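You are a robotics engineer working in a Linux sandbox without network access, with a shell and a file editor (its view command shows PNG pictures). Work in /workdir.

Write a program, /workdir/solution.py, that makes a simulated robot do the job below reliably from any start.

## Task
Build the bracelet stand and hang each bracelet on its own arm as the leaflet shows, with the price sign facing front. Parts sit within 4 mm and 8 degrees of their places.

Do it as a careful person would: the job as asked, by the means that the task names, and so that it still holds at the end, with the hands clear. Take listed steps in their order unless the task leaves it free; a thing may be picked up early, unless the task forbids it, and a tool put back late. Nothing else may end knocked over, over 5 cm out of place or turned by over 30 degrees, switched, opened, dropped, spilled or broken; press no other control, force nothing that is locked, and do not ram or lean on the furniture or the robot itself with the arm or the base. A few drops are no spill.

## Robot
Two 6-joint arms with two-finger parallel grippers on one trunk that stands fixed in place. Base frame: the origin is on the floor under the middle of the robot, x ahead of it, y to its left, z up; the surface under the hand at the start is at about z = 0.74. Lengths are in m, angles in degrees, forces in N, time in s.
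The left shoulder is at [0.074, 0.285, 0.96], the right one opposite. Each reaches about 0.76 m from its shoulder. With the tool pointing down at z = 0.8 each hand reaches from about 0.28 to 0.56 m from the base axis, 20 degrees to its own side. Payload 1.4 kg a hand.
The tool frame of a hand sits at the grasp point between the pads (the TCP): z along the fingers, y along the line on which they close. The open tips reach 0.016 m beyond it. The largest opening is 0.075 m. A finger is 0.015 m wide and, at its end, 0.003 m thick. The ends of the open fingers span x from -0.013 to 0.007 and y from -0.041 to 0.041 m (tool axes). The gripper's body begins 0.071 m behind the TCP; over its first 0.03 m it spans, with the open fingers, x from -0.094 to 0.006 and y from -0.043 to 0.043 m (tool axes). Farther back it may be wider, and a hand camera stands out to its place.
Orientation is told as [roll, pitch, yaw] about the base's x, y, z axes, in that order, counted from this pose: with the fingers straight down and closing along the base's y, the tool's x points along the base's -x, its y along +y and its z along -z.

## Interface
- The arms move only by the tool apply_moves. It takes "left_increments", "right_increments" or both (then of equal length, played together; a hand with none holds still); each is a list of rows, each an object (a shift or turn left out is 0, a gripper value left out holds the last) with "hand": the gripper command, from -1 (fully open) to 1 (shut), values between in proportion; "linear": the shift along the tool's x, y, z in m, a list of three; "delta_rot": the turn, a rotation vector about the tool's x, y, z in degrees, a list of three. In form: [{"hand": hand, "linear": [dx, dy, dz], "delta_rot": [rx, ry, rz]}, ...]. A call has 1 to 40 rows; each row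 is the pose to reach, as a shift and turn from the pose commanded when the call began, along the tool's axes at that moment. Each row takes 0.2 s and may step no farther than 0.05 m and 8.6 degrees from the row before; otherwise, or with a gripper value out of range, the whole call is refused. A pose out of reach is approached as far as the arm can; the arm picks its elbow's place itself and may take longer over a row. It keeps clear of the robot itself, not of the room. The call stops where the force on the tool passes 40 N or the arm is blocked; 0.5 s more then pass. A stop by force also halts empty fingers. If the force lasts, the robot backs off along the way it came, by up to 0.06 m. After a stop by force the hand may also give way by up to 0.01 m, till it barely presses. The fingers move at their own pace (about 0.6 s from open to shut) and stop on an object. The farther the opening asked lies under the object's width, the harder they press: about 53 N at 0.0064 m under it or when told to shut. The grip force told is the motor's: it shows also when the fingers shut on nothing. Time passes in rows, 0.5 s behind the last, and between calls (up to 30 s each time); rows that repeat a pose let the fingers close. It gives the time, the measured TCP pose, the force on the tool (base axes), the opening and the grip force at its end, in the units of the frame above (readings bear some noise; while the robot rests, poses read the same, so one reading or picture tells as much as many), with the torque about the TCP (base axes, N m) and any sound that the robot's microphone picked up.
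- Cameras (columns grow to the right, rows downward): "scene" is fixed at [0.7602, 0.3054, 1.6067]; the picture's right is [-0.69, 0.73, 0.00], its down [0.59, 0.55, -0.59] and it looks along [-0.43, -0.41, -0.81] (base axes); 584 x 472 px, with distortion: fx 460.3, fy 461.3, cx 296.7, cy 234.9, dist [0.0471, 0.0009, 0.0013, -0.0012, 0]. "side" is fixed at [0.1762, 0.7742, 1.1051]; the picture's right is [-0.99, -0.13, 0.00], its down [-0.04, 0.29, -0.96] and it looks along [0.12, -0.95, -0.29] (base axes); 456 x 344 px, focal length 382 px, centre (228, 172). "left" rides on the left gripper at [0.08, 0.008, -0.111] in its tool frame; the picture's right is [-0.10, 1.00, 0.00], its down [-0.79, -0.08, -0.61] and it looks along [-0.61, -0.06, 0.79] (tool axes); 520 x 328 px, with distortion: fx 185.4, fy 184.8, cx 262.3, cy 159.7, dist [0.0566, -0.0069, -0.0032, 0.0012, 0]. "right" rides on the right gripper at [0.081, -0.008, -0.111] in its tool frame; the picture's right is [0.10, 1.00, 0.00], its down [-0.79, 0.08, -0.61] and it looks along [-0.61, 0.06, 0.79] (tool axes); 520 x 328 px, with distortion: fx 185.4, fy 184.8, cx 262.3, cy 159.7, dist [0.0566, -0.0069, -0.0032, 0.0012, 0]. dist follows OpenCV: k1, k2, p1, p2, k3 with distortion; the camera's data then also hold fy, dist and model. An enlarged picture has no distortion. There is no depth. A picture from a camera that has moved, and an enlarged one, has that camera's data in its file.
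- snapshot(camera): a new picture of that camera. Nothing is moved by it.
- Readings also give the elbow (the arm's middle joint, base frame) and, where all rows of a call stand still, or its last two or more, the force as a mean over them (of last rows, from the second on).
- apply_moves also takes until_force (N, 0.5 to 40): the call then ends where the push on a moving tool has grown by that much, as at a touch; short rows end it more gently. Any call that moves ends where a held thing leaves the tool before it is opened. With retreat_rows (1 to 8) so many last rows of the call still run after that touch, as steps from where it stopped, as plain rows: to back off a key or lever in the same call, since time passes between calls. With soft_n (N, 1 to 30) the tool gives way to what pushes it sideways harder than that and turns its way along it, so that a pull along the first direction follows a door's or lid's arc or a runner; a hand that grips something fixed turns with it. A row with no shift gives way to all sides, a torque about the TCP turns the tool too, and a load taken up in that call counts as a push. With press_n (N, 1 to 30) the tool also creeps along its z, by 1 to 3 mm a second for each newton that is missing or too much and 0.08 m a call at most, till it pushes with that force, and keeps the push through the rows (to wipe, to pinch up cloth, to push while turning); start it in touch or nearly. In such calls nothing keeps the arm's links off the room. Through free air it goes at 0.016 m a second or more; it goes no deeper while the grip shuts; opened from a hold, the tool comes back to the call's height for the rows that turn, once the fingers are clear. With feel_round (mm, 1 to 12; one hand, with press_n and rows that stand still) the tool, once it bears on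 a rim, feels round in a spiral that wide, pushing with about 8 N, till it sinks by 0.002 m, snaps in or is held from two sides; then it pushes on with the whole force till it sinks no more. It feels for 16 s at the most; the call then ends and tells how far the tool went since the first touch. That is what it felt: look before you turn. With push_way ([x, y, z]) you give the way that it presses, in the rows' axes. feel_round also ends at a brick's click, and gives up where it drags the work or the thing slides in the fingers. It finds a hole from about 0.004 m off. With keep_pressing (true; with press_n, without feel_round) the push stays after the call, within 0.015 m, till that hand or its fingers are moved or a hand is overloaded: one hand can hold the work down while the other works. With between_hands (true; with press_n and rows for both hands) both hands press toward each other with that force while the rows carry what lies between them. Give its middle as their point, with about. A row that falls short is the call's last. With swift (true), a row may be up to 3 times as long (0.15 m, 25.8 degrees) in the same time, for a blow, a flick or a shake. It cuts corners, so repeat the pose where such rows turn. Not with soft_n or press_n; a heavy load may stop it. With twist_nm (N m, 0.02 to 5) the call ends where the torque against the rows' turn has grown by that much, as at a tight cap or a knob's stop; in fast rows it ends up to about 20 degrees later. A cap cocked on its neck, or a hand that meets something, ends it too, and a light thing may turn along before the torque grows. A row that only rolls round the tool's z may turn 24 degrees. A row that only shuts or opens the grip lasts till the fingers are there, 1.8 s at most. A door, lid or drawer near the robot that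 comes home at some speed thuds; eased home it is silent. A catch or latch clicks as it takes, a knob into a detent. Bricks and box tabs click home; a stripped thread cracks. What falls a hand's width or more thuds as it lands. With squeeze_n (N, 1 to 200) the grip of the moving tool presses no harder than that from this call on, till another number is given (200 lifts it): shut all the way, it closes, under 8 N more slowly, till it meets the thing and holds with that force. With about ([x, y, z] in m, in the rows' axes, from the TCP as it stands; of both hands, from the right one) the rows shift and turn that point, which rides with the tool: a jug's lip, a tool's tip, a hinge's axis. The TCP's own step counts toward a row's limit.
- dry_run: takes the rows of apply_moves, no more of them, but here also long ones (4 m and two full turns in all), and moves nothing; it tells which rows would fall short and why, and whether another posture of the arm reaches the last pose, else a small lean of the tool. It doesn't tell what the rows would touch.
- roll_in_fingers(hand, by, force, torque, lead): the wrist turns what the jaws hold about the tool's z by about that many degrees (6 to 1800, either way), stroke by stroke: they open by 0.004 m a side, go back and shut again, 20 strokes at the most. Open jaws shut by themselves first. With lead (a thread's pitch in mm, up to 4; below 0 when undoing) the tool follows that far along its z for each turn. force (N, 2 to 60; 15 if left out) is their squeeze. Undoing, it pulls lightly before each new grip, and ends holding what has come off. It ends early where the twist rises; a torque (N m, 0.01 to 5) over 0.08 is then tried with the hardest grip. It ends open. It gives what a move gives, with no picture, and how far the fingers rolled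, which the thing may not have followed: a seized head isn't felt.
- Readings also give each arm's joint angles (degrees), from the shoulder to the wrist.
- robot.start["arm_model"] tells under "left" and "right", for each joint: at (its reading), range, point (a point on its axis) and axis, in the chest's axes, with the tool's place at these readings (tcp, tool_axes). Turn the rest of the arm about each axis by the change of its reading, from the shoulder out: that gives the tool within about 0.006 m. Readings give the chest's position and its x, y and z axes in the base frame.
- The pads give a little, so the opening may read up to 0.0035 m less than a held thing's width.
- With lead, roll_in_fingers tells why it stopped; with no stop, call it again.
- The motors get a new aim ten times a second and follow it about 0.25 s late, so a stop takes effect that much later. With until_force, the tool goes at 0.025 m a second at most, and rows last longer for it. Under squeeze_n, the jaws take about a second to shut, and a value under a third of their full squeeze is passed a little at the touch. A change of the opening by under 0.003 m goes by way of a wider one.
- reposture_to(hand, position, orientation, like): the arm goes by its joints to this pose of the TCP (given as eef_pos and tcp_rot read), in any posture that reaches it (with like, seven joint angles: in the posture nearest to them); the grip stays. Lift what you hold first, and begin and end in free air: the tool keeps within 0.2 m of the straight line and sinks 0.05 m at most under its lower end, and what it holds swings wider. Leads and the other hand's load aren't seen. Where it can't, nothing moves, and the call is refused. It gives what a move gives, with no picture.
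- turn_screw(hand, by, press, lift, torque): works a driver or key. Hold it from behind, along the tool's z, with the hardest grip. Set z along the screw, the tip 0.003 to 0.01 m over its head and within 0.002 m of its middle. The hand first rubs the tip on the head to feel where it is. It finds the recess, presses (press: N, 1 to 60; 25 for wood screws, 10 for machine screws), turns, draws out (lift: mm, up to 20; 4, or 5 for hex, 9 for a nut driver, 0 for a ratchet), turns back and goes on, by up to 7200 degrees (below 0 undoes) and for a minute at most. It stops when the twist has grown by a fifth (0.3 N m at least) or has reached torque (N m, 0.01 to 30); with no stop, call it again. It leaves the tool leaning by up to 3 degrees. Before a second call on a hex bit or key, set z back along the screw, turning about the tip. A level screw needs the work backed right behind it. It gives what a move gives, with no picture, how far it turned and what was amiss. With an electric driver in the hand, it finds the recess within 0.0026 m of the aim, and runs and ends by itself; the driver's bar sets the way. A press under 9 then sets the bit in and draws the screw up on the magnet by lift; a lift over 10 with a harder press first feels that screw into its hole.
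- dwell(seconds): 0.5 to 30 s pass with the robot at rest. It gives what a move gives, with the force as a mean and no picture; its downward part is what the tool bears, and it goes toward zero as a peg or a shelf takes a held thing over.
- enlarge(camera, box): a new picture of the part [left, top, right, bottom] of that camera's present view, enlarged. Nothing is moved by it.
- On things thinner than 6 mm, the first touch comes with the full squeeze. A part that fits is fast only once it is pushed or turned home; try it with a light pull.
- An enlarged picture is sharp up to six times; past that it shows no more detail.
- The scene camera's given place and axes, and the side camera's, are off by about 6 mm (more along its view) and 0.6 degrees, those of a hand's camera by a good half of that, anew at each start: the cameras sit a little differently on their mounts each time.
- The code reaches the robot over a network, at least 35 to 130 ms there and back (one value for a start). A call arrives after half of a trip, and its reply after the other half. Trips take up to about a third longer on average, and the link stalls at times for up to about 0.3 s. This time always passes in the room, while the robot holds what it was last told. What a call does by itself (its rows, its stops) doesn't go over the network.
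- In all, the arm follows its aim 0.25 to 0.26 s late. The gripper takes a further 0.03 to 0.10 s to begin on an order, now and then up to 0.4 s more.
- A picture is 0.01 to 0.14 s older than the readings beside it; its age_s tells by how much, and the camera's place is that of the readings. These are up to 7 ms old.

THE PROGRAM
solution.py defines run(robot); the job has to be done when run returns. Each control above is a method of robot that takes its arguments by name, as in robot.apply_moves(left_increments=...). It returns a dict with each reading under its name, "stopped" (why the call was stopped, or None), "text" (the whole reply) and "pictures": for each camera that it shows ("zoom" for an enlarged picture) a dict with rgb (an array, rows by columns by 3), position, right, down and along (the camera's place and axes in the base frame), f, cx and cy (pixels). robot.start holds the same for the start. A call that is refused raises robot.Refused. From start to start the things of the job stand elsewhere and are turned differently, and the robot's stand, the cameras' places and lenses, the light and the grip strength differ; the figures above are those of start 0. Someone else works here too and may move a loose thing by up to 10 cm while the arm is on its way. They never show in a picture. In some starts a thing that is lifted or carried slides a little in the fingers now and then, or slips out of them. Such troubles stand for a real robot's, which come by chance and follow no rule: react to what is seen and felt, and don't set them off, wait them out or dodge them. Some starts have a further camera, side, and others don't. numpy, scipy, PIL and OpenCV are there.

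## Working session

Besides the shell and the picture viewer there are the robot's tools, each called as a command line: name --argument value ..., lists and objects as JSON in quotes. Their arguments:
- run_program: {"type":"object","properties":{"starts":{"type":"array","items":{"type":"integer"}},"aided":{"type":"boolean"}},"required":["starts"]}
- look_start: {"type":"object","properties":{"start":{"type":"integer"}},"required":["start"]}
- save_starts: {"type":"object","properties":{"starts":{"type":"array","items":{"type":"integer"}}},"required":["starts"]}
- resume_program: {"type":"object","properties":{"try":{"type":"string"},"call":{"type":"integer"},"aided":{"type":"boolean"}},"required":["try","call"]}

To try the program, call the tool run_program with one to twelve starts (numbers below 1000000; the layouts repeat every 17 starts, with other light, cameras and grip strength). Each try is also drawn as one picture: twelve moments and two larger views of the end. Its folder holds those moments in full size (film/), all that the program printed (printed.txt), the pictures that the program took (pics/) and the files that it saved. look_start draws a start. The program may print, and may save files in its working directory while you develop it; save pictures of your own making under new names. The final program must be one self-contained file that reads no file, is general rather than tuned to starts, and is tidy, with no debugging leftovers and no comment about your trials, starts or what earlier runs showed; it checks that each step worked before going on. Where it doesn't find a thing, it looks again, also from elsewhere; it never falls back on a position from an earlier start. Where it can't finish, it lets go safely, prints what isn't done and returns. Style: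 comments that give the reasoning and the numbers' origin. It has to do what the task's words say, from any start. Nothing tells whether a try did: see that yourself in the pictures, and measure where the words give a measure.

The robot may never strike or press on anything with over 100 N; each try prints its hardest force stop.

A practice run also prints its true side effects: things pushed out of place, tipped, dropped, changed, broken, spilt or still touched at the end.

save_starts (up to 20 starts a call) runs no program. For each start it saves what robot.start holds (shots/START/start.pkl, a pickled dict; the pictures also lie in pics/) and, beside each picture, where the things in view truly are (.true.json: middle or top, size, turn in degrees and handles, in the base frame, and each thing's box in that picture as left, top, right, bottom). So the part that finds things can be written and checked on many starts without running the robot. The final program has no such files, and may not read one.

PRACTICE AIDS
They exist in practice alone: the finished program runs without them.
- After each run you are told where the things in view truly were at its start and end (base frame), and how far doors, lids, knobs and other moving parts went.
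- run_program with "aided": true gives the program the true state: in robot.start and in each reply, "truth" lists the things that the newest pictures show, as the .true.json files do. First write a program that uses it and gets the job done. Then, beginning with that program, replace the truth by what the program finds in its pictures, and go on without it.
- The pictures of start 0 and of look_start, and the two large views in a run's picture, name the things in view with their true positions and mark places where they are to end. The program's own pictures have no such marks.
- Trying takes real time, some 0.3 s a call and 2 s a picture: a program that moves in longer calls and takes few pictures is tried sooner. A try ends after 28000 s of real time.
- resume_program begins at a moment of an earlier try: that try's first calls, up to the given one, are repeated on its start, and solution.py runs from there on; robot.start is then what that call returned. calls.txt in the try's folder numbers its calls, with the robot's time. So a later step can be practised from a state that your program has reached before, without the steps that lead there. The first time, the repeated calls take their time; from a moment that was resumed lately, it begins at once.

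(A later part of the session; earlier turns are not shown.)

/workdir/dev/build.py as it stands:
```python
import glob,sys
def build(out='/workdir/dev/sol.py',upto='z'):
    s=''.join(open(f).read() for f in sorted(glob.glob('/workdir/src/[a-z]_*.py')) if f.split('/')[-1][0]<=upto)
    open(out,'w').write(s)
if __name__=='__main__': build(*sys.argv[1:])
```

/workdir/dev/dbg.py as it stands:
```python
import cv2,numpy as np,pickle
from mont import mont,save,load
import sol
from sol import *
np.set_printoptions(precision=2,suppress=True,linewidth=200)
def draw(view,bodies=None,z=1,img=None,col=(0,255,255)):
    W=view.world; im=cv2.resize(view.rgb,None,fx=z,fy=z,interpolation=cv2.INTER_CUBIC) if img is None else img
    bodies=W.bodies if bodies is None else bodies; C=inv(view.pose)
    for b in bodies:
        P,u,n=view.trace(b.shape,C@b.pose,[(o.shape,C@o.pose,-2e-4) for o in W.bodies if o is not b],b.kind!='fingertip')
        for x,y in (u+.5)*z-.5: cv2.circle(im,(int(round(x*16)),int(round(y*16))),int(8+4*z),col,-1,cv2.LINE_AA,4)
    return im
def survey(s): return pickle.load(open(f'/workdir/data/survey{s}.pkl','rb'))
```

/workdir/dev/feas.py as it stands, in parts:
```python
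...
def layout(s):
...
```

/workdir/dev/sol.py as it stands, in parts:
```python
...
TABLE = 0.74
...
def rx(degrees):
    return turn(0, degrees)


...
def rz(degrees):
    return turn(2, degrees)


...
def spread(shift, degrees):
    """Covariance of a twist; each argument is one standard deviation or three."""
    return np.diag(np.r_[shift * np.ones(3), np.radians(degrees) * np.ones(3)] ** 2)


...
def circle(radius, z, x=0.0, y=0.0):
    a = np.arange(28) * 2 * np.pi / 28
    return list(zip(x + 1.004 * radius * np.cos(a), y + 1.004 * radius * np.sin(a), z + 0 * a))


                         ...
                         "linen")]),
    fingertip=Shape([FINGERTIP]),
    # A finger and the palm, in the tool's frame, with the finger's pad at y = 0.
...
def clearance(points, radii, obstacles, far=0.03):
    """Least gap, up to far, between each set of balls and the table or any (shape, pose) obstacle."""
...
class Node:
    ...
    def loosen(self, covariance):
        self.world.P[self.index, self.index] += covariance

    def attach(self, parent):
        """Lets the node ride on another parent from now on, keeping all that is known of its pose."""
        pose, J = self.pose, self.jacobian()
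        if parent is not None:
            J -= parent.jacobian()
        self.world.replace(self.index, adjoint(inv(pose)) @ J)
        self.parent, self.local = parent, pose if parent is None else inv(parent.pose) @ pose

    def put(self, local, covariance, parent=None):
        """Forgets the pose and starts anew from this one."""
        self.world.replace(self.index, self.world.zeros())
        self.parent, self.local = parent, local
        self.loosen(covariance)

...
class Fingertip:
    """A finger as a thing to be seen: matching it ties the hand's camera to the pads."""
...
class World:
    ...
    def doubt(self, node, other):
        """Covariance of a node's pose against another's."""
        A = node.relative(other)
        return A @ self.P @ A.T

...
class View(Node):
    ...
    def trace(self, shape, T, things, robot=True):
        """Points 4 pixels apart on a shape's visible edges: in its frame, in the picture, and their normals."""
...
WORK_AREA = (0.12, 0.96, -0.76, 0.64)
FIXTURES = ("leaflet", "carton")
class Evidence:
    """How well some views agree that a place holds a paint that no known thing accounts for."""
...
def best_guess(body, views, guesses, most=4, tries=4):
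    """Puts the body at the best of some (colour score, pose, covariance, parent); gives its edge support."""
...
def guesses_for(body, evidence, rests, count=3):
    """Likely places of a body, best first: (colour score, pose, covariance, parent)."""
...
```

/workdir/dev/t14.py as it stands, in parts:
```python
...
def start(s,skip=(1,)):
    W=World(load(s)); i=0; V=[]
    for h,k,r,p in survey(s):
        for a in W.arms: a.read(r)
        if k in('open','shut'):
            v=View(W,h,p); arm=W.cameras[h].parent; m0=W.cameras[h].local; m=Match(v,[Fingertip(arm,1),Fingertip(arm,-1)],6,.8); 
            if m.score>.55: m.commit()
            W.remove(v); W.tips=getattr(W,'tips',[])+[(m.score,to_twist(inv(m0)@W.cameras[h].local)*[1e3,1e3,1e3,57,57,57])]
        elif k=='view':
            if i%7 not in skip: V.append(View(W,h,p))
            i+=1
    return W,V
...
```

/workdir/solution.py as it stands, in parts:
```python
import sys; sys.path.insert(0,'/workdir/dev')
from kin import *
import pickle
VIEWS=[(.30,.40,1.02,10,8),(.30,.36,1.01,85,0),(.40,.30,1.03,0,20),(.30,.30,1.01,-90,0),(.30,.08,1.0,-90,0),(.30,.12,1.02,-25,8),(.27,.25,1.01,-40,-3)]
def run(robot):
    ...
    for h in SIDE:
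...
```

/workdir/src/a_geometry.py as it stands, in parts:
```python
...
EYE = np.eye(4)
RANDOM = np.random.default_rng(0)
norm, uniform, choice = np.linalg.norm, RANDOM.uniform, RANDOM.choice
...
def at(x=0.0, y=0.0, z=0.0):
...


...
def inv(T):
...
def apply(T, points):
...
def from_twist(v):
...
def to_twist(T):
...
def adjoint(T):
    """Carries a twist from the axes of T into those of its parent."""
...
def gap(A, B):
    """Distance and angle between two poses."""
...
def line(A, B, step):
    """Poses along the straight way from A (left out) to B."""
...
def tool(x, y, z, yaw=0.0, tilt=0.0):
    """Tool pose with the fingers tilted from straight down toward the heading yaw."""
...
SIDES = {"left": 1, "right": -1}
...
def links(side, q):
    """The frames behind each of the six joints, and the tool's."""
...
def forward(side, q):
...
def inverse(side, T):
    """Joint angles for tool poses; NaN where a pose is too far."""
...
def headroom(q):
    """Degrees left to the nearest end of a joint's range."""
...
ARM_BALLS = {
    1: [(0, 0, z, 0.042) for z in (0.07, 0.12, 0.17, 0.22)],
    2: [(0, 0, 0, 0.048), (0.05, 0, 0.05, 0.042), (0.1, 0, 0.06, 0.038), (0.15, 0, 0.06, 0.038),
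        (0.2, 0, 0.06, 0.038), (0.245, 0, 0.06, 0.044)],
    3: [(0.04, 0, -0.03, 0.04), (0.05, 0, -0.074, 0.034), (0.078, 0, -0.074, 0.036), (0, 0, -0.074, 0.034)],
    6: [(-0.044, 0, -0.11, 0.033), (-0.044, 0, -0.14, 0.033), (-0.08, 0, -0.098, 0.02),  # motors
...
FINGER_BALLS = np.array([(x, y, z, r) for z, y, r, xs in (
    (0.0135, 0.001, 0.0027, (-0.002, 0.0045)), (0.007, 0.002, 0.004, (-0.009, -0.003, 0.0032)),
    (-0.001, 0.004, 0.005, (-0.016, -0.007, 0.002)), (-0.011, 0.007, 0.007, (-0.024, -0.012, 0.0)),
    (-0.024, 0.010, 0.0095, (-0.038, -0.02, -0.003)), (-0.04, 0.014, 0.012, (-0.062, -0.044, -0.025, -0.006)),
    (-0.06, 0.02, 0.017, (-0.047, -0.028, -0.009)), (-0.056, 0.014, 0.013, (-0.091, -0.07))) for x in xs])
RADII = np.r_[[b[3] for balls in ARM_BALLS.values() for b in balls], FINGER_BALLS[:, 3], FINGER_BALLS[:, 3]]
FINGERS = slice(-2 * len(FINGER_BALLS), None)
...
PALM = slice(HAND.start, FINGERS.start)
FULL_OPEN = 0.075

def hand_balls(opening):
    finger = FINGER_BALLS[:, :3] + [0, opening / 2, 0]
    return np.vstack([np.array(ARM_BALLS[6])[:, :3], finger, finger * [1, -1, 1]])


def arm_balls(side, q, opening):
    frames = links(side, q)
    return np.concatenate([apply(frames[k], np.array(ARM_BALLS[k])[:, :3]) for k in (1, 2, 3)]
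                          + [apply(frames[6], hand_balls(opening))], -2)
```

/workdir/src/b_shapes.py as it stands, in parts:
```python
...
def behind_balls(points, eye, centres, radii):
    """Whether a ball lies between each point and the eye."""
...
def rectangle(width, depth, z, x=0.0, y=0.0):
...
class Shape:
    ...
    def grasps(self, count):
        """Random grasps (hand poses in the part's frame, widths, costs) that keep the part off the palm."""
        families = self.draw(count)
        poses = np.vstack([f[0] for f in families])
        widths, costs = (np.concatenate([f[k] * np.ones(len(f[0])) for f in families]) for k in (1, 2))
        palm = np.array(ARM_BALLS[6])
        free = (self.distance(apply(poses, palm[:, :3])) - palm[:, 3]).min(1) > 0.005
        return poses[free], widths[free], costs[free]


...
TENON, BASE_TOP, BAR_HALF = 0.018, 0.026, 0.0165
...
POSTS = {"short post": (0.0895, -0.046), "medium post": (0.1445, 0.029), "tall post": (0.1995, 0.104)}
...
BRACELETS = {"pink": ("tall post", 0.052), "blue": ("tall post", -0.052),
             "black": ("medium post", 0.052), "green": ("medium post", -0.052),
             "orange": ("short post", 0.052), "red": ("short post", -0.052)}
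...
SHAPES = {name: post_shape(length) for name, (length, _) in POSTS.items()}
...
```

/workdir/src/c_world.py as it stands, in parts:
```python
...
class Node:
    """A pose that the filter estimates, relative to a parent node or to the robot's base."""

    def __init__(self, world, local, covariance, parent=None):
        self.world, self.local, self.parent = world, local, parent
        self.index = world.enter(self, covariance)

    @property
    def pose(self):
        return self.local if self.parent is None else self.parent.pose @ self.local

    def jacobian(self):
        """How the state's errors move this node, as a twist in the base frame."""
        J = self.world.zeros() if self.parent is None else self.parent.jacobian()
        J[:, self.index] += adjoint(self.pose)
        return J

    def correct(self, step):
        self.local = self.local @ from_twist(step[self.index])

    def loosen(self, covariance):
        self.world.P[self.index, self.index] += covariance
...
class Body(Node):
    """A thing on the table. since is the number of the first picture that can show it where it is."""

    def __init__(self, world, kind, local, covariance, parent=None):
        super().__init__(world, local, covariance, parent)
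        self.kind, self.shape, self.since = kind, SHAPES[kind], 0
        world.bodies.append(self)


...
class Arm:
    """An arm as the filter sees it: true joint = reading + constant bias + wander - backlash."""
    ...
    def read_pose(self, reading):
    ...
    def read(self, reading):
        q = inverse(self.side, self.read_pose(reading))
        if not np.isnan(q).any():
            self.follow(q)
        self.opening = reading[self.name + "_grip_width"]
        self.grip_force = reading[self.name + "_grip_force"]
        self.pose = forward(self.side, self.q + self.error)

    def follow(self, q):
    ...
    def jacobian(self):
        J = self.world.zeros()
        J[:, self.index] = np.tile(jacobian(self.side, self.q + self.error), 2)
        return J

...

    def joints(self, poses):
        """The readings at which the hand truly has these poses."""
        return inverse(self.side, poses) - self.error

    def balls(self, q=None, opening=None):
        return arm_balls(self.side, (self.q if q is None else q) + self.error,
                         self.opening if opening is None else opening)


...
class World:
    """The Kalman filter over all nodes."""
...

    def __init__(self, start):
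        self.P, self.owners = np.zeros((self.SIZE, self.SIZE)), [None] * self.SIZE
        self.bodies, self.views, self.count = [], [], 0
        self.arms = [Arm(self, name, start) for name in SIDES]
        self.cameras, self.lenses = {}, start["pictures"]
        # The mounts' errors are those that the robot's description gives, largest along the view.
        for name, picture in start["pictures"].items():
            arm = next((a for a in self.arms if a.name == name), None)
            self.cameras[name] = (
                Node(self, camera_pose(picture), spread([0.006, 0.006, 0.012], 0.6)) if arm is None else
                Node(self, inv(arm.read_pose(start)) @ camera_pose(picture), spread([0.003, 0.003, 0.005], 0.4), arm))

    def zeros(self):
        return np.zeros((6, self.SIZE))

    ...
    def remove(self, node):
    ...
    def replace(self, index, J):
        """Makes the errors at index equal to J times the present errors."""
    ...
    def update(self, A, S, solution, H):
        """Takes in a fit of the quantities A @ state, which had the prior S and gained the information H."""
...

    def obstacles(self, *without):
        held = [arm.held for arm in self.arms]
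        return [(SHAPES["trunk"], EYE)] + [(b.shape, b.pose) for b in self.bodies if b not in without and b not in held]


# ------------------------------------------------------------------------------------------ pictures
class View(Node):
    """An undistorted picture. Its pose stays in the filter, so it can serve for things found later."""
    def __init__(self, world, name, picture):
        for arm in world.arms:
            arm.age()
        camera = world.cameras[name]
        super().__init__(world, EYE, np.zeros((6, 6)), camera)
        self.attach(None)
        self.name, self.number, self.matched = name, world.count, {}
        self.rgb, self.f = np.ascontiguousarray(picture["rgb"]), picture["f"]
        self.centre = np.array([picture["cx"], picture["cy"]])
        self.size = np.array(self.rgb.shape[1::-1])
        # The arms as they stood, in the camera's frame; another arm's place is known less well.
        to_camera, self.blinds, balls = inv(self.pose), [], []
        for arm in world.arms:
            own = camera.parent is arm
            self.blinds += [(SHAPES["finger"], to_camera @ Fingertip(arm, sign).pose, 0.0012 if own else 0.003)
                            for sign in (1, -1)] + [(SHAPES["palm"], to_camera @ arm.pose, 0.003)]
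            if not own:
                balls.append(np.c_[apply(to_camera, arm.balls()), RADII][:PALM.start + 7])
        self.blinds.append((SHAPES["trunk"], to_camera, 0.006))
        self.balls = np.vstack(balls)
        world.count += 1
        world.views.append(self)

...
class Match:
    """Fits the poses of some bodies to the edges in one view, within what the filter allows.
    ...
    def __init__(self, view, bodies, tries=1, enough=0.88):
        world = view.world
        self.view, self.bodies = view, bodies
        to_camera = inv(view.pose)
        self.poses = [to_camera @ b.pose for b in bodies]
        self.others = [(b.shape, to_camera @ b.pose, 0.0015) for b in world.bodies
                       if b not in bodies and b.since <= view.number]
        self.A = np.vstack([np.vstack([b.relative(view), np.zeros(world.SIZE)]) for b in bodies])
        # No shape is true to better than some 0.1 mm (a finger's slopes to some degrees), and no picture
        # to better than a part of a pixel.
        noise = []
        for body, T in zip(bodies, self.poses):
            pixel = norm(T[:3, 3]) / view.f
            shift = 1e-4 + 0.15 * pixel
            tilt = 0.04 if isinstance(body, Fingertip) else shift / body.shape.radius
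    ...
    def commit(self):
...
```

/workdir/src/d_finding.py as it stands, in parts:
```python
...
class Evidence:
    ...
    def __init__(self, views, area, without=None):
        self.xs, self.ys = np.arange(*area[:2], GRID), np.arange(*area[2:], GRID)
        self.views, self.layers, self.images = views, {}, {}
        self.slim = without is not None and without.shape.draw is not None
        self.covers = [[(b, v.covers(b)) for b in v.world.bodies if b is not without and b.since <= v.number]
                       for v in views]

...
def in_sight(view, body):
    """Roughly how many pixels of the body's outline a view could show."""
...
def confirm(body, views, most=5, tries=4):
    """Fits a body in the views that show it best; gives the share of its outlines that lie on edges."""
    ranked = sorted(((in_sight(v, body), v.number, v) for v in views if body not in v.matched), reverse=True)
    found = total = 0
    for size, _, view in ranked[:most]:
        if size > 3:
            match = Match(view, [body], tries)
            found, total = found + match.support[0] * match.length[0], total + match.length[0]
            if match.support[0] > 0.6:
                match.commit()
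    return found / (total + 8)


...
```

```bash
cd /workdir; python - <<'E'
p='src/a_geometry.py'; s=open(p).read()
s=s.replace('''def hand_balls(opening):
    finger = FINGER_BALLS[:, :3] + [0, opening / 2, 0]
    return np.vstack([np.array(ARM_BALLS[6])[:, :3], finger, finger * [1, -1, 1]])


def arm_balls(side, q, opening):
    frames = links(side, q)
    return np.concatenate([apply(frames[k], np.array(ARM_BALLS[k])[:, :3]) for k in (1, 2, 3)]
                          + [apply(frames[6], hand_balls(opening))], -2)
''','''def arm_balls(side, q, opening):
    frames = links(side, q)
    fingers = [apply(frames[6] @ at(y=s * opening / 2), FINGER_BALLS[:, :3] * [1, s, 1]) for s in (1, -1)]
    return np.concatenate([apply(frames[k], np.array(b)[:, :3]) for k, b in ARM_BALLS.items()] + fingers, -2)
''')
open(p,'w').write(s)
p='src/c_world.py'; s=open(p).read()
s=s.replace('''    def __init__(self, start):
        self.P, self.owners''','''    def __init__(self, robot):
        self.robot, start = robot, robot.start
        self.P, self.owners''')
s=s.replace('self.arms = [Arm(self, name, start) for name in SIDES]','self.arms = [Hand(self, name, start) for name in SIDES]')
s=s.replace('''    def zeros(self):
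''','''    def call(self, control, **arguments):
        reply = getattr(self.robot, control)(**arguments)
        for arm in self.arms:
            arm.read(reply)
        return reply

    def zeros(self):
''')
s=s.replace('''        self.grip_force = reading[self.name + "_grip_force"]
''','''        self.grip_force = reading[self.name + "_grip_force"]
        self.wrench = np.r_[reading[self.name + "_wrist_force"], reading[self.name + "_moment"]]
''')
s=s.replace('''    def joints(self, poses):
        """The readings at which the hand truly has these poses."""
        return inverse(self.side, poses) - self.error

    def balls(self, q=None, opening=None):
        return arm_balls(self.side, (self.q if q is None else q) + self.error,
                         self.opening if opening is None else opening)
''','''    @property
    def angles(self):
        return self.q + self.error

    def balls(self):
        return arm_balls(self.side, self.angles, self.opening)
''')
s=s.replace('forward(self.side, self.q + self.error)','forward(self.side, self.angles)').replace('jacobian(self.side, self.q + self.error)','jacobian(self.side, self.angles)')
s=s.replace('''
    def obstacles(self, *without):
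        held = [arm.held for arm in self.arms]
        return [(SHAPES["trunk"], EYE)] + [(b.shape, b.pose) for b in self.bodies if b not in without and b not in held]
''','')
open(p,'w').write(s)
E
cat > src/e_moving.py <<'E'


# --------------------------------------------------------------------------------------------- moving

class Trouble(Exception):
    """A step did not work. The job looks at how things stand and tries again."""


class Balls:
    """Part of an arm as an obstacle for the other."""

    def __init__(self, centres, radii):
        self.centres, self.radii, self.middle = centres, radii, centres.mean(0)
        self.radius = (norm(centres - self.middle, axis=1) + radii).max()

    def distance(self, points):
        return (cdist(points, self.centres) - self.radii).min(1)


class Hand(Arm):
    """An arm under command. All poses and joint angles given to it are true ones, not readings."""
    # A joint stands still till its aim leads it by this many degrees, as found by small steps to and fro.
    FRICTION = np.array([0.45, 1.25, 1.15, 0.85, 0.55, 0.85])
    # N m for each degree of lead.
    STIFFNESS = np.array([1.4, 1.4, 1.4, 0.17, 0.17, 0.17])
    # How far the hand moves for each degree of a joint, roughly.
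    LEVER = np.radians([0.5, 0.5, 0.45, 0.27, 0.2, 0.12])

    def __init__(self, world, name, reading):
        super().__init__(world, name, reading)
        self.command = self.read_pose(reading)
        self.way, self.leads = np.ones(6), np.array([-self.FRICTION, self.FRICTION])

    @property
    def other(self):
        return next(arm for arm in self.world.arms if arm is not self)

    def play(self, poses, grip=None, **options):
        """Commands these poses, a row each, with more rows where a step is over the robot's limits."""
        steps = [self.command]
        for pose in poses:
            last, twist = steps[-1], to_twist(inv(steps[-1]) @ pose)
            n = int(max(norm(twist[:3]) / 0.048, np.degrees(norm(twist[3:])) / 8.3)) + 1
            steps += [last @ from_twist(twist * i / n) for i in range(1, n + 1)]
        for first in range(1, len(steps), 40):
            twists = [to_twist(inv(self.command) @ pose) for pose in steps[first:first + 40]]
            rows = [{"linear": t[:3].tolist(), "delta_rot": np.degrees(t[3:]).tolist()} for t in twists]
            if grip is not None:
                rows[0]["hand"] = float(np.clip(1 - 2 * grip / FULL_OPEN, -1, 1))
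            reply = self.world.call("apply_moves", **{self.name + "_increments": rows}, **options)
            self.command = self.command @ from_twist(twists[-1])
            fault = reply["stopped"] or next((key for key in reply if "out of reach" in key), None)
            if fault:
                self.resume()
                raise Trouble(f"{self.name} arm: {fault}")

    def resume(self):
        """Finds the commanded pose after a stop, from the lead that the motors' torques betray."""
        J = adjoint(at(*-forward(self.side, self.q)[:3, 3])) @ jacobian(self.side, self.q)
        self.command = forward(self.side, self.q - J.T @ self.wrench / self.STIFFNESS)

    def grip(self, opening):
        self.play([self.command] * 2, opening)

    def drive(self, path, push=None, grip=None):
        """Takes the joints through path, a row each, with their friction and backlash made up for.

        push holds a wrench (base axes, about the base's origin) for each row that the hand is to exert.
        """
        path = np.vstack([self.angles, path])
        ways, way, farthest = [], self.way, path[0]
        for angles in path[1:]:
            way = np.where((farthest - angles) * way > 0.02, -way, way)
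            farthest = np.where((angles - farthest) * way > 0, angles, farthest)
            ways.append(way)
        ways = np.array(ways + [way])
        readings = path - self.bias - self.wander + self.BACKLASH * ways
        aims = readings + np.where(ways > 0, self.leads[1], self.leads[0])
        if push is not None:
            aims[1:] += [jacobian(self.side, q).T @ w / self.STIFFNESS for q, w in zip(path[1:], push)]
        # A joint that turns back gets time to take up the slack first, and all get time to come to rest.
        aims = np.vstack([aims[:1]] * 2 * bool((ways[0] != self.way).any()) + [aims, aims[-1:]])
        start, heading = self.q, self.heading
        self.way = way
        self.play(forward(self.side, aims), grip)
        end, self.q, self.heading = self.q, start, heading
        for share, q in zip(np.linspace(0, 1, len(readings))[1:], readings[1:]):
            self.follow(q + share * (end - readings[-1]))
        self.pose = forward(self.side, self.angles)
        if push is None:
            # The leads change with posture and load; a joint that has just slid shows its present one.
            lead = aims[-1] - end
            slid = ((end - start) * way > 0.08) | (abs(path - path[0]).max(0) > 1) | ((end - readings[-1]) * way < -0.08)
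            for j in np.flatnonzero(slid & (abs(lead - way * self.FRICTION) < 1)):
                self.leads[int(way[j] > 0), j] = lead[j]

    def reach(self, poses):
        q = inverse(self.side, poses)
        if (headroom(q) < -2).any():
            raise Trouble(f"{self.name} arm: pose out of reach")
        return q

    def slide(self, pose, step=0.004, grip=None):
        """Moves straight to a pose."""
        self.drive(self.reach(line(self.pose, pose, step)), grip=grip)

    def settle(self, pose, within, point=EYE):
        """Slides to a pose and corrects till a point of the hand is that near to its place."""
        for _ in range(5):
            distance, angle = gap(self.pose @ point, pose @ point)
            if distance < within and angle < within * 1200:
                return
            self.slide(pose)

    def obstacles(self, *without):
        """Everything that this arm must not touch. The other arm's links are given 15 mm more."""
        centres = self.other.balls()
        groups = (slice(0, 5), slice(5, PALM.start), PALM, FINGERS)
        return ([(SHAPES["trunk"], EYE)]
                + [(b.shape, b.pose) for b in self.world.bodies if b not in without and b is not self.held]
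                + [(Balls(centres[g], RADII[g] + more), EYE) for g, more in zip(groups, (0.015, 0.015, 0.006, 0))])

    def room(self, q, obstacles, opening=None, loaded=True):
        """The least gap that the arm and its load keep in each of these postures."""
        points, radii = arm_balls(self.side, q, self.opening if opening is None else opening), RADII
        room = clearance(points, radii, obstacles)
        if loaded and self.held:
            balls = self.held.shape.balls
            load = apply(forward(self.side, q) @ self.held.local, balls[:, :3])
            own = norm(load[:, :, None] - points[:, None, :PALM.start - 4], axis=3) - radii[:PALM.start - 4]
            room = np.minimum(np.minimum(room, clearance(load, balls[:, 3], obstacles)), own.min((1, 2)) - 0.015)
        return room

    def between(self, a, b, step=0.008):
        return np.linspace(a, b, int(norm((b - a) * self.LEVER) / step) + 2)

    def route(self, goal, obstacles, opening, margin):
        """Corners of a way to the goal that keeps a margin, or near its ends what these allow; else None."""
        ends = np.array([self.angles, goal])
        hands, spare = forward(self.side, ends), self.room(ends, obstacles, opening) - 0.001

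        def free(a, b):
            q = self.between(a, b)
            distance, angle = gap(forward(self.side, q)[:, None], hands)
            need = np.minimum(spare + 12 * margin * (distance + angle / 600), margin).min(1)
            return all((self.room(q[k], obstacles, opening) >= need[k]).all() for k in (slice(0, None, 5), slice(None)))

        def onward(branch):
            pose = forward(self.side, branch[-1])
            size = choice([0.03, 0.08, 0.16])
            shift = size * (RANDOM.normal(0, 0.45, 3) + [0, 0, uniform()] - uniform() * pose[:3, 2])
            q = inverse(self.side, at(*shift) @ pose)
            return q + uniform() ** 2 * 3 * size * (ends.mean(0) - q + RANDOM.normal(0, 25, 6))

        if free(*ends):
            return list(ends)
        # Two trees grow from the ends, mostly upward and backward, till a straight way joins them.
        trees = [[[ends[0]]], [[ends[1]]]]
        for i in range(500):
            mine, theirs = trees[i % 2], trees[1 - i % 2]
            branch = mine[RANDOM.integers(len(mine))]
            q = onward(branch)
            if headroom(q) > 0 and free(branch[-1], q):
                mine.append(branch + [q])
                nearest = min(theirs, key=lambda b: norm((b[-1] - q) * self.LEVER) * uniform(1, 2))
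                if free(q, nearest[-1]):
                    corners = (mine[-1] + nearest[::-1])[::1 - 2 * (i % 2)]
                    way = [0]
                    while way[-1] < len(corners) - 1:
                        way.append(next(k for k in range(len(corners) - 1, way[-1], -1)
                                        if k == way[-1] + 1 or free(corners[way[-1]], corners[k])))
                    return [corners[k] for k in way]
        return None

    def travel(self, pose, grip=None, without=()):
        """Goes to a pose round all obstacles, the more slowly the nearer they are."""
        goal, obstacles = self.reach(pose), self.obstacles(*without)
        opening = self.opening if grip is None else grip
        corners = self.route(goal, obstacles, opening, 0.022) or self.route(goal, obstacles, opening, 0.008)
        if corners is None:
            raise Trouble(f"{self.name} arm: no free way")
        q = np.vstack([self.between(a, b, 0.003)[1:] for a, b in zip(corners, corners[1:])])
        steps = norm(np.diff(np.vstack([corners[0], q]), axis=0) * self.LEVER, axis=1)
        gone = np.cumsum(steps)
        pace = np.clip(1.5 * self.room(q, obstacles, opening) - 0.005, 0.005, 0.025 if self.held else 0.04)
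        pace = np.minimum(pace, 0.004 + 0.5 * np.minimum(gone, gone[-1] - gone))
        pace = (pace + 0.4 * abs(gone[:, None] - gone)).min(1)
        rows = np.cumsum(steps / pace)
        marks = np.linspace(0, rows[-1], int(rows[-1]) + 2)[1:]
        self.drive(np.array([np.interp(marks, rows, column) for column in q.T]).T, grip=grip)

    def park(self):
        pose = tool(0.2, 0.5 * self.side, 1.05, 50 * self.side, 15)
        if gap(self.pose, pose)[0] > 0.04:
            self.travel(pose)
E
```

```text
(no output)
```

```bash
cd /workdir; python - <<'E'
p='src/e_moving.py'; s=open(p).read()
s=s.replace('''        return (cdist(points, self.centres) - self.radii).min(1)
''','''        return (cdist(points, self.centres) - self.radii).min(1)

    def hides(self, points, eye, grow):
        return behind_balls(points, eye, self.centres, self.radii + grow)
''')
open(p,'w').write(s)
p='src/c_world.py'; s=open(p).read()
s=s.replace('''    """A thing on the table. since is the number of the first picture that can show it where it is."""
''','''    """A thing on the table."""
''').replace("self.kind, self.shape, self.since = kind, SHAPES[kind], 0","self.kind, self.shape = kind, SHAPES[kind]")
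s=s.replace('''for b in world.bodies
                       if b not in bodies and b.since <= view.number]''','for b in world.bodies if b not in bodies]')
s=s.replace("self.bodies, self.views, self.count = [], [], 0","self.bodies, self.views = [], []").replace("self.name, self.number, self.matched = name, world.count, {}","self.name, self.matched = name, {}").replace("        world.count += 1\n","")
open(p,'w').write(s)
p='src/d_finding.py'; s=open(p).read()
s=s.replace('''if b is not without and b.since <= v.number]
                       for v in views]''','if b is not without] for v in views]')
s=s.replace('''    ranked = sorted(((in_sight(v, body), v.number, v) for v in views if body not in v.matched), reverse=True)
''','''    ranked = sorted(((in_sight(v, body), v) for v in views if body not in v.matched), key=lambda r: -r[0])
''').replace("for size, _, view in ranked","for size, view in ranked")
open(p,'w').write(s)
p='src/b_shapes.py'; s=open(p).read()
s=s.replace('''        palm = np.array(ARM_BALLS[6])
        free = (self.distance(apply(poses, palm[:, :3])) - palm[:, 3]).min(1) > 0.005
''','''        palm = np.array(ARM_BALLS[6])
        free = (self.distance(apply(poses, palm[:, :3])) - palm[:, 3]).min(1) > 0.006
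''')
open(p,'w').write(s)
p='dev/t14.py'; s=open(p).read()
s=s.replace("W=World(load(s))","W=World(type('R',(),dict(start=load(s))))")
open(p,'w').write(s)
E
cat > src/f_looking.py <<'E'


# -------------------------------------------------------------------------------------------- looking

def raw_pixels(lens, camera, points):
    """Where points fall in a camera's plain picture, and whether they are within it."""
    c = apply(inv(camera), points)
    flat = c[:, :2] / np.maximum(c[:, 2:], 1e-3)
    k1, k2 = lens.get("dist", (0, 0))[:2]
    r2 = np.minimum((flat ** 2).sum(1, keepdims=True), 3)
    u = flat * (1 + k1 * r2 + k2 * r2 ** 2) * lens["f"] + [lens["cx"], lens["cy"]]
    return u, ((u > 4) & (u < np.array(lens["rgb"].shape[1::-1]) - 5)).all(1)


def unhidden(eye, points, things):
    free = np.ones(len(points), bool)
    for shape, T in things:
        back = inv(T)
        free &= ~shape.hides(apply(back, points), apply(back, [eye])[0], -0.001)
    return free


def share_seen(world, name, points, *without):
    """The share of some points that a camera sees, were it not for the bodies named."""
    camera = world.cameras[name].pose
    things = [(b.shape, b.pose) for b in world.bodies if b not in without]
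    things += [(Balls(arm.balls(), RADII), EYE) for arm in world.arms]
    return np.mean(raw_pixels(world.lenses[name], camera, points)[1] & unhidden(camera[:3, 3], points, things))


def picture(world, name, points=None):
    """A new view of all that a camera sees, or an enlarged one of some points."""
    lens = world.lenses[name]
    size = np.array(lens["rgb"].shape[1::-1])
    low, high = 0 * size, size
    if points is not None:
        u = np.clip(raw_pixels(lens, world.cameras[name].pose, points)[0], 0, size)
        # Enlarging gains detail up to six times.
        span = size * np.clip(((np.ptp(u, axis=0) + 8) / size).max(), 1 / 6, 1)
        low = np.clip((u.max(0) + u.min(0) - span) / 2, 0, size - span)
        high = low + span
    reply = world.call("enlarge", camera=name, box=[int(round(x)) for x in (*low, *high)])
    return View(world, name, reply["pictures"]["zoom"])


def cube(pose, half):
    return apply(pose, np.array(rectangle(2, 2, -1) + rectangle(2, 2, 1)) * half)


def hull_of(body, margin=0.012):
    return cube(body.pose @ at(*body.shape.middle), np.ptp(body.shape.corners, axis=0) / 2 + margin)


def fit(view, bodies, tries=4):
    """Matches bodies together, leaving out those that do not fit. Tells for each: True, False or None if unseen."""
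    verdict = dict.fromkeys(bodies)
    while bodies:
        match = Match(view, bodies, tries)
        good = [b for b, support in zip(bodies, match.support) if support > (0.55 if b.kind in BRACELETS else 0.62)]
        verdict.update({b: b in good for b, n in zip(bodies, match.length) if n >= 16})
        if good == bodies:
            match.commit()
            break
        bodies = good
    return verdict


def look(world, name, bodies, points=None, tries=4):
    view = picture(world, name, points)
    verdict = fit(view, bodies, tries)
    world.remove(view)
    return verdict


def go_and_see(hand, points, *without, across=None, near=0.17):
    """Brings the hand's camera to where it sees the points; if across is given, at right angles to that."""
    world, n, centre = hand.world, 1500, points.mean(0)
    mount = world.cameras[hand.name].local
    # The upper third of the picture is free of the fingers.
    rays = np.c_[uniform(-0.6, 0.6, n), uniform(-0.6, -0.25, n), np.ones(n)]
    ranges = near + uniform(0, 0.25, n)
    spots = apply(mount, rays / norm(rays, axis=1)[:, None] * ranges[:, None])
    poses = tool(*centre, uniform(-180, 180, n), uniform(0, 80, n)) @ rz(uniform(-100, 100, n)) @ at(*-spots.T)
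    q, eyes = inverse(hand.side, poses), (poses @ mount)[:, :3, 3]
    costs = 8 * ranges + norm((q - hand.angles) * hand.LEVER, axis=1) + uniform(0, 0.3, n)
    if across is not None:
        costs += 3 * abs((eyes - centre) / ranges[:, None] @ across)
    order = np.flatnonzero(headroom(q) > 4)
    order = order[np.argsort(costs[order])][:300]
    obstacles = hand.obstacles()
    things = hand.obstacles(*without)
    order = order[hand.room(q[order], obstacles) > 0.025] if len(order) else order
    for i in sorted(order[:80], key=lambda i: costs[i] - 4 * unhidden(eyes[i], points, things).mean())[:3]:
        try:
            hand.travel(poses[i])
            return True
        except Trouble:
            pass
    return False
E
cat > src/g_planning.py <<'E'


# ------------------------------------------------------------------------------------ choosing grasps

# The open fingers keep this far from a part, and come and go along this much of the tool's axis.
PLAY, BACK = 0.007, 0.036


class Site:
    """Where a part is taken or left: the poses that it may have, and the shifts that lead it away."""

    def __init__(self, poses, way, costs=0.0):
        self.poses, self.way = np.reshape(poses, (-1, 4, 4)), np.array(way, float)
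        self.costs = costs * np.ones(len(self.poses))

    def stops(self, H):
        """Hand poses that the site calls for, each with the gap between the pads and the part."""
        return ([(H @ at(z=-back), PLAY) for back in (0, BACK / 2, BACK)]
                + [(at(*shift) @ H, 0) for shift in self.way])

    def postures(self, hand, grasps):
        """Cost for each grasp and each of the poses, from the nearness of the joints' ends."""
        H = (self.poses[None] @ grasps[:, None]).reshape(-1, 4, 4)
        index = np.flatnonzero(headroom(inverse(hand.side, H)) > 0)
        least = np.min([headroom(inverse(hand.side, T)) for T, _ in self.stops(H[index])], 0)
        costs = np.full(len(H), np.inf)
        costs[index] = np.where(least > 0, 2.5 * np.exp(-least / 7), np.inf)
        return costs.reshape(len(grasps), -1) + self.costs

    def crowding(self, hand, grasps, widths, costs, obstacles):
        """Adds to such costs what the nearness of obstacles is worth."""
        costs = costs.copy()
        g, p = np.nonzero(np.isfinite(costs))
        room = np.full(len(g), 0.03)
        for T, play in self.stops(self.poses[p] @ grasps[g]):
            i = np.flatnonzero(room > 0)
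            if len(i):
                points = arm_balls(hand.side, inverse(hand.side, T[i]), widths[g[i]] + 2 * play)
                room[i] = np.minimum(room[i], clearance(points, RADII, obstacles))
        costs[g, p] += np.where(room > 0, 5 * np.exp(-abs(room) / 0.004), np.inf)
        return costs


def best_grasps(hand, sites, grasps, widths, costs, obstacles):
    """Grasps that serve at all the sites, best first, as (cost, grasp, width, the part's pose at each site)."""
    tables = []
    for site in sites:
        tables.append(site.postures(hand, grasps))
        keep = np.isfinite(tables[-1]).any(1)
        grasps, widths, costs, tables = grasps[keep], widths[keep], costs[keep], [t[keep] for t in tables]
        if not keep.any():
            return []
    order, found = np.argsort(costs + sum(t.min(1) for t in tables)), []
    for first in range(0, len(order), 150):
        i, rated = order[first:first + 150], []
        if found and min(f[0] for f in found) < costs[i[0]] + sum(t[i[0]].min() for t in tables) + 0.3:
            break
        for site, table in zip(sites, tables):
            rated.append(site.crowding(hand, grasps[i], widths[i], table[i], obstacles))
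            keep = np.isfinite(rated[-1]).any(1)
            i, rated = i[keep], [r[keep] for r in rated]
        found += [(costs[k] + sum(r[n].min() for r in rated), grasps[k], widths[k],
                   [site.poses[r[n].argmin()] for site, r in zip(sites, rated)]) for n, k in enumerate(i)]
    return sorted(found, key=lambda f: f[0])


def blind_cost(grasps):
    """A part's origin is at its joint. The hand's own camera sees it only in this band before the fingers."""
    x = inv(grasps)[:, 0, 3]
    return 0.8 * ((x < 0.01) | (x > 0.075))
E
python dev/build.py; cd dev; cat > t20.py <<'E'
from dbg import *
from feas import layout
import time,sys
def world(s):
    W=World(type('R',(),dict(start=load(s)))); L=layout(s); B={}
    for n,(k,T) in L.items():
        if k!='trunk': B[n]=Body(W,k,T,spread(.001,.5))
    for a in W.arms:
        a.q=inverse(a.side,tool(0.2, 0.5 * a.side, 1.05, 50 * a.side, 15)); a.pose=forward(a.side,a.angles)
    return W,B
if __name__=='__main__':
  for s in map(int,sys.argv[1:]):
    W,B=world(s); base=B['base']
    for n in POSTS:
        b=B[n]; goal=base.pose@at(0,POSTS[n][1],BASE_TOP-TENON); t0=time.time()
        G,w,c=b.shape.grasps(4000)
        for h in W.arms:
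            f=best_grasps(h,[Site(goal,[(0,0,.015),(0,0,.03)]),Site(b.pose@b.shape.turns,[(0,0,.015),(0,0,.03)])],G,w,c+blind_cost(G),h.obstacles(b))
            if f:
                cost,g,_,(P,Q)=f[0]; t1=time.time(); r=h.route(inverse(h.side,Q@g@at(z=-BACK)),h.obstacles(),.038,.022)
                print(s,n,h.name,len(f),'%.2f'%cost,'foot',inv(g)[:3,3]*1e3,inverse(h.side,Q@g).round(),inverse(h.side,P@g).round(),r and len(r),'%.2f %.2f'%(t1-t0,time.time()-t1))
        b.local=goal
E
python t20.py 3 4 9
```

```text
3 short post right 12 1.95 foot [33.06 -0.   47.13] [ 3. 72. 37. 44. 29. 43.] [ 24.  10. 143.   5. -33. -53.] 3 0.07 0.02
3 medium post right 108 0.01 foot [ 51.71   0.   103.6 ] [  1.  19. 112.  21.   4.   7.] [ 33.  12. 119.  26.  17.  35.] 3 0.13 0.06
3 tall post right 115 0.01 foot [ 74.06   0.   121.97] [-22.  15. 112.  21.  -8. -12.] [ 27.  19. 105.  27.  17.  29.] 3 0.12 0.24
4 short post right 82 0.02 foot [38.59  0.   49.04] [21. 48. 86.  6. 11. 13.] [ 36.  19. 132.  -3. -29. -38.] 4 0.10 0.04
4 medium post right 126 0.01 foot [44.3  -0.   79.09] [ 5. 37. 92. 21.  9. 16.] [ 31.  28. 105.  26. -24. -46.] 3 0.11 0.03
4 tall post right 91 0.02 foot [ 70.74   0.   129.09] [-13.  28.  91.  30.  -0.  -0.] [34. 34. 80. 42. 20. 38.] None 0.09 0.58
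9 short post right 133 0.01 foot [22.47  0.   60.06] [  1.  23. 120.  17. -12. -31.] [ 47.  28. 110.  23.  13.  34.] 3 0.17 0.04
9 medium post right 113 0.01 foot [54.31  0.   66.37] [14. 44. 84. 14. 21. 25.] [ 45.  28. 112.   4.  22.  27.] 4 0.11 0.06
9 tall post right 81 0.02 foot [ 73.61   0.   125.09] [-4. 34. 84. 31.  8. 12.] [38. 42. 70. 39. 14. 24.] 3 0.08 0.08
```

```bash
cd /workdir; cat > src/h_job.py <<'E'


# -------------------------------------------------------------------------------------------- the job

# Views that between them cover the table, for the left hand: x, y, z, yaw, tilt. They differ widely in
# posture, which lets the filter tell the joints' errors from the things' places.
SURVEY = [(0.30, 0.40, 1.02, 10, 8), (0.40, 0.30, 1.03, 0, 20), (0.30, 0.30, 1.01, -90, 0),
          (0.30, 0.08, 1.0, -90, 0), (0.30, 0.12, 1.02, -25, 8), (0.27, 0.25, 1.01, -40, -3)]
UP = np.array([0, 0, 1.0])


def in_hand(local, shift, degrees):
    """Covariance of a held part, in its own axes, from standard deviations in the tool's."""
    A = adjoint(inv(local))
    return A @ spread(shift, degrees) @ A.T


class Job:
    def __init__(self, robot):
        self.world = World(robot)
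        self.hands = self.world.arms
        self.things = {}

    def prepare(self):
        """Ties each hand's camera to its fingers and clears the view."""
        world = self.world
        for hand in self.hands:
            x, y, _ = hand.pose[:3, 3]
            hand.drive(hand.between(hand.angles, hand.reach(tool(x - 0.02, y, 1.02, 0, 6)), 0.02)[1:], grip=FULL_OPEN)
            view = picture(world, hand.name, cube(hand.pose, (0.01, 0.05, 0.018)))
            match = Match(view, [Fingertip(hand, 1), Fingertip(hand, -1)], 6, 0.8)
            if match.score > 0.55:
                match.commit()
            world.remove(view)
            hand.park()

    def survey(self):
        views = []
        for hand in self.hands:
            hand.grip(0.004)
            for x, y, z, yaw, tilt in SURVEY:
                hand.travel(tool(x, y * hand.side, z, yaw * hand.side, tilt))
                views.append(picture(self.world, hand.name))
            hand.park()
        return views

    def take_stock(self):
        world, views = self.world, self.survey()
        for name in ["base", "rack", "tall post", "medium post", *FIXTURES, "bar 1", "bar 2", "bar 3", *BRACELETS,
                     "sign", "short post", "cone"]:
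            kind = name.rstrip(" 123")
            body = self.things[name] = Body(world, kind, at(z=-1), spread(0, 0))
            guesses = guesses_for(body, Evidence(views, WORK_AREA, body), [at(z=TABLE) @ body.shape.rests[0]],
                                  1 if kind == "base" else 3)
            support = best_guess(body, views, guesses, *((12, 10) if kind == "base" else (4, 3)))
            print(name, round(support, 2), body.pose[:3, 3].round(3))
            if kind in BRACELETS:
                T = body.pose
                Body(world, "slot", at(T[0, 3], T[1, 3], TABLE) @ rz(np.degrees(np.arctan2(-T[0, 1], T[1, 1]))), spread(0, 0))
            if kind == "medium post":
                for name in world.cameras:
                    if name not in SIDES:
                        views.append(picture(world, name))
                        fit(views[-1], list(world.bodies), 8)
        for view in views:
            world.remove(view)

    def take(self, hand, body, grasp, width):
        world = self.world
        hand.travel(body.pose @ grasp @ at(z=-BACK), grip=width + 2 * PLAY)
        for back, within in ((BACK * 0.8, 0.001), (0, 0.0006)):
            if look(world, hand.name, [body], hull_of(body))[body] is False:
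                raise Trouble(f"{body.kind} not seen in its place")
            hand.settle(body.pose @ grasp @ at(z=-back), within)
        # The pads set three of the six freedoms right as they shut.
        local = inv(grasp @ from_twist(to_twist(inv(body.pose @ grasp) @ hand.pose) * [1, 0, 1, 0, 1, 0]))
        hand.grip(0)
        if not -0.005 < hand.opening - width < 0.003 or hand.opening < 0.0007:
            raise Trouble(f"{body.kind} not between the fingers")
        body.put(local, in_hand(local, [0.001, 0.0004, 0.001], [1, 2, 1]), hand)
        hand.held = body
        hand.slide(at(z=0.035) @ hand.pose, 0.003)
        look(world, hand.name, [body], hull_of(body))

    def watch(self, hand, body, parent, joint, wide=False):
        world = self.world
        points = cube(joint, (0.018, 0.018, 0.014))
        if wide:
            look(world, hand.name, [body, parent])
        for name in world.cameras:
            if name != hand.other.name and share_seen(world, name, cube(joint, 0.008), body, parent) > 0.4:
                look(world, name, [body, parent], points)

    def aim(self, hand, body, parent, seat, height):
        return parent.pose @ at(z=height) @ seat @ inv(body.local)

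    def press(self, hand, poses, force, point):
        wrench = np.r_[-UP, np.cross(point, -UP)]
        hand.drive(hand.reach(np.array(poses)), np.outer(force, wrench))
E
cat > dev/harness.py <<'E'


# ======================================================================= development only
import os, pickle, time, json
np.set_printoptions(precision=2, suppress=True, linewidth=200)
DEV = dict(calls=0, pics=0, log=[], t=0, draw=True)
MM = np.array([1e3] * 3 + [57.3] * 3)
def sig(world, a, b): return np.sqrt(abs(np.diag(world.doubt(a, b)))) * MM
def overlay(view, bodies, z=1):
    W = view.world; im = cv2.resize(view.rgb, None, fx=z, fy=z, interpolation=cv2.INTER_CUBIC); C = inv(view.pose)
    for b, col in zip(bodies, [(0, 255, 255), (255, 255, 0)] * 20):
        P, u, n = view.trace(b.shape, C @ b.pose, [(o.shape, C @ o.pose, -2e-4) for o in W.bodies if o is not b], b.kind != 'fingertip')
        for x, y in (u + .5) * z - .5: cv2.circle(im, (int(round(x * 16)), int(round(y * 16))), 10, col, -1, cv2.LINE_AA, 4)
    return im
_fit = fit
def fit(view, bodies, tries=4):
    before = [inv(view.pose) @ b.pose for b in bodies]
    v = _fit(view, bodies, tries); DEV['pics'] += 1
    if len(bodies) < 4:
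        print(f"  p{DEV['pics']} c{DEV['calls']} {view.name} f{view.f:.0f}", '; '.join(f"{b.kind} {v[b]} %.2f/%d" % view.matched.get(b, (0, 0)) + " moved %.1f/%.1f" % tuple(np.array(gap(T, inv(view.pose) @ b.pose)) * [1e3, 1]) for b, T in zip(bodies, before)))
    if DEV['draw']:
        os.makedirs('dbg', exist_ok=True); im = overlay(view, bodies); cv2.putText(im, f"p{DEV['pics']} {view.name}", (4, 14), 0, .5, (255, 255, 255), 1)
        cv2.imwrite(f"dbg/{DEV['pics']:03d}.jpg", im[..., ::-1], [1, 90])
    return v
_call = World.call
def call(self, control, **a):
    r = _call(self, control, **a); DEV['calls'] += 1; DEV['reply'] = r; DEV['t'] = r.get('t', DEV['t'])
    extra = [l for l in r['text'].split('\n') if not l.startswith(('t:', 'left_', 'right_', 'chest', 'left joints', 'right joints'))]
    if extra and control != 'enlarge': print('  >>', DEV['calls'], control, extra)
    return r
World.call = call
_play = Hand.play
def play(self, poses, grip=None, **o):
    _play(self, poses, grip, **o)
    DEV['log'].append((self.side, inverse(self.side, self.command), self.q, self.wrench, self.way, bool(self.held)))
Hand.play = play
_settle = Hand.settle
def settle(self, pose, within, point=EYE):
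    c = DEV['calls']; _settle(self, pose, within, point)
    print(f"  settle {DEV['calls']-c} calls, left %.2f mm %.2f deg" % tuple(np.array(gap(self.pose @ point, pose @ point)) * [1e3, 1]))
Hand.settle = settle
class Saver(pickle.Pickler):
    def persistent_id(self, o):
        if isinstance(o, Shape): return next(k for k, s in SHAPES.items() if s is o)
        if o is DEV.get('robot') and o is not None: return 'ROBOT'
        if isinstance(o, type) and o.__module__ == Hand.__module__: return 'class:' + o.__name__
class Loader(pickle.Unpickler):
    def persistent_load(self, k): return DEV['robot'] if k == 'ROBOT' else globals()[k[6:]] if k.startswith('class:') else SHAPES[k]
def checkpoint(job, *more):
    with open(f"ck{DEV['calls']}.pkl", 'wb') as f: Saver(f).dump((job, more, DEV['calls'], DEV['pics']))
    print('checkpoint', DEV['calls'], 't', DEV['t'])
def restore(path):
    job, more, DEV['calls'], DEV['pics'] = Loader(open(path, 'rb')).load()
    return (job, *more)
E
cat > dev/exp1.py <<'E'
def run(robot):
    DEV['robot']=robot
    job=Job(robot); W=job.world; job.prepare(); job.take_stock(); checkpoint(job)
    base=job.things['base']; n='medium post'; b=job.things[n]
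    seat=at(0,POSTS[n][1],BASE_TOP-TENON); way=[(0,0,.015),(0,0,.03)]
    G,w,c=b.shape.grasps(4000); opts=[]
    for h in W.arms:
        f=best_grasps(h,[Site(base.pose@seat,way),Site(b.pose@b.shape.turns,way)],G,w,c+blind_cost(G),h.obstacles(b))
        if f: opts.append((f[0],h))
    (cost,g,width,(P,Q)),h=min(opts,key=lambda o:o[0][0])
    print(h.name,cost,inv(g)[:3,3])
    grasp=inv(b.pose)@Q@g
    go_and_see(h,hull_of(b,0),b); look(W,h.name,[b],hull_of(b,.03))
    try:
        job.take(h,b,grasp,width); print('width',h.opening,h.grip_force)
        seat=min(seat@b.shape.turns,key=lambda S:gap(base.pose@S@inv(b.local),P@g)[1])
        flip=EYE if seat[2,2]>0 else at(z=POSTS[n][0])@rx(180)
        tip=b.local@inv(flip)
        h.travel(job.aim(h,b,base,seat,TENON+.014)); checkpoint(job,h,b,seat,flip)
        joint=lambda: base.pose@at(0,POSTS[n][1],BASE_TOP+.004)
        b.loosen(in_hand(b.local,[.001,.0002,.001],[.3,1,.3]))
        job.watch(h,b,base,joint(),True)
        err=lambda hh: to_twist(inv(base.pose@at(z=hh)@seat@inv(flip))@b.pose@inv(flip))*MM
        for k in range(4):
            h.settle(job.aim(h,b,base,seat,TENON+.003),.0003,b.local@inv(flip))
            job.watch(h,b,base,joint()); e=err(TENON+.003); print('err',e,'sig',sig(W,b,base))
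            if norm(e[:2])<.4: break
        checkpoint(job,h,b,seat,flip)
        hs=np.r_[np.linspace(TENON+.002,0,14),np.zeros(4)]
        job.press(h,[job.aim(h,b,base,seat,x) for x in hs],np.clip(np.arange(18)*.8-2,0,8),joint()[:3,3])
        print('after 8N',err(0),h.wrench); job.watch(h,b,base,joint()); print('seen',err(0))
        job.press(h,[job.aim(h,b,base,seat,0)]*6,np.linspace(10,22,6),joint()[:3,3])
        print('after 22N',err(0),h.wrench); job.watch(h,b,base,joint()); print('seen',err(0))
        job.press(h,[h.pose]*6,np.linspace(10,-8,6),joint()[:3,3])
        print('after pull',err(0),h.wrench); job.watch(h,b,base,joint()); print('seen',err(0))
        job.press(h,[job.aim(h,b,base,seat,0)]*6,np.linspace(0,20,6),joint()[:3,3])
        job.press(h,[h.pose]*2,[0,0],joint()[:3,3])
        h.grip(width+2*PLAY); b.attach(base); h.held=None
        h.slide(h.pose@at(z=-BACK)); job.watch(h,b,base,joint()); print('end',err(0))
    finally:
        pickle.dump(DEV['log'],open('log.pkl','wb'))
E
cat > dev/mk.sh <<'E'
#!/bin/bash
# usage: mk.sh exp   -> solution.py = src + harness + exp
cd /workdir; python dev/build.py; cat dev/sol.py dev/harness.py dev/$1.py > solution.py; python -m py_compile solution.py
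E
chmod +x dev/mk.sh; dev/mk.sh exp1
```

```text
(no output)
```

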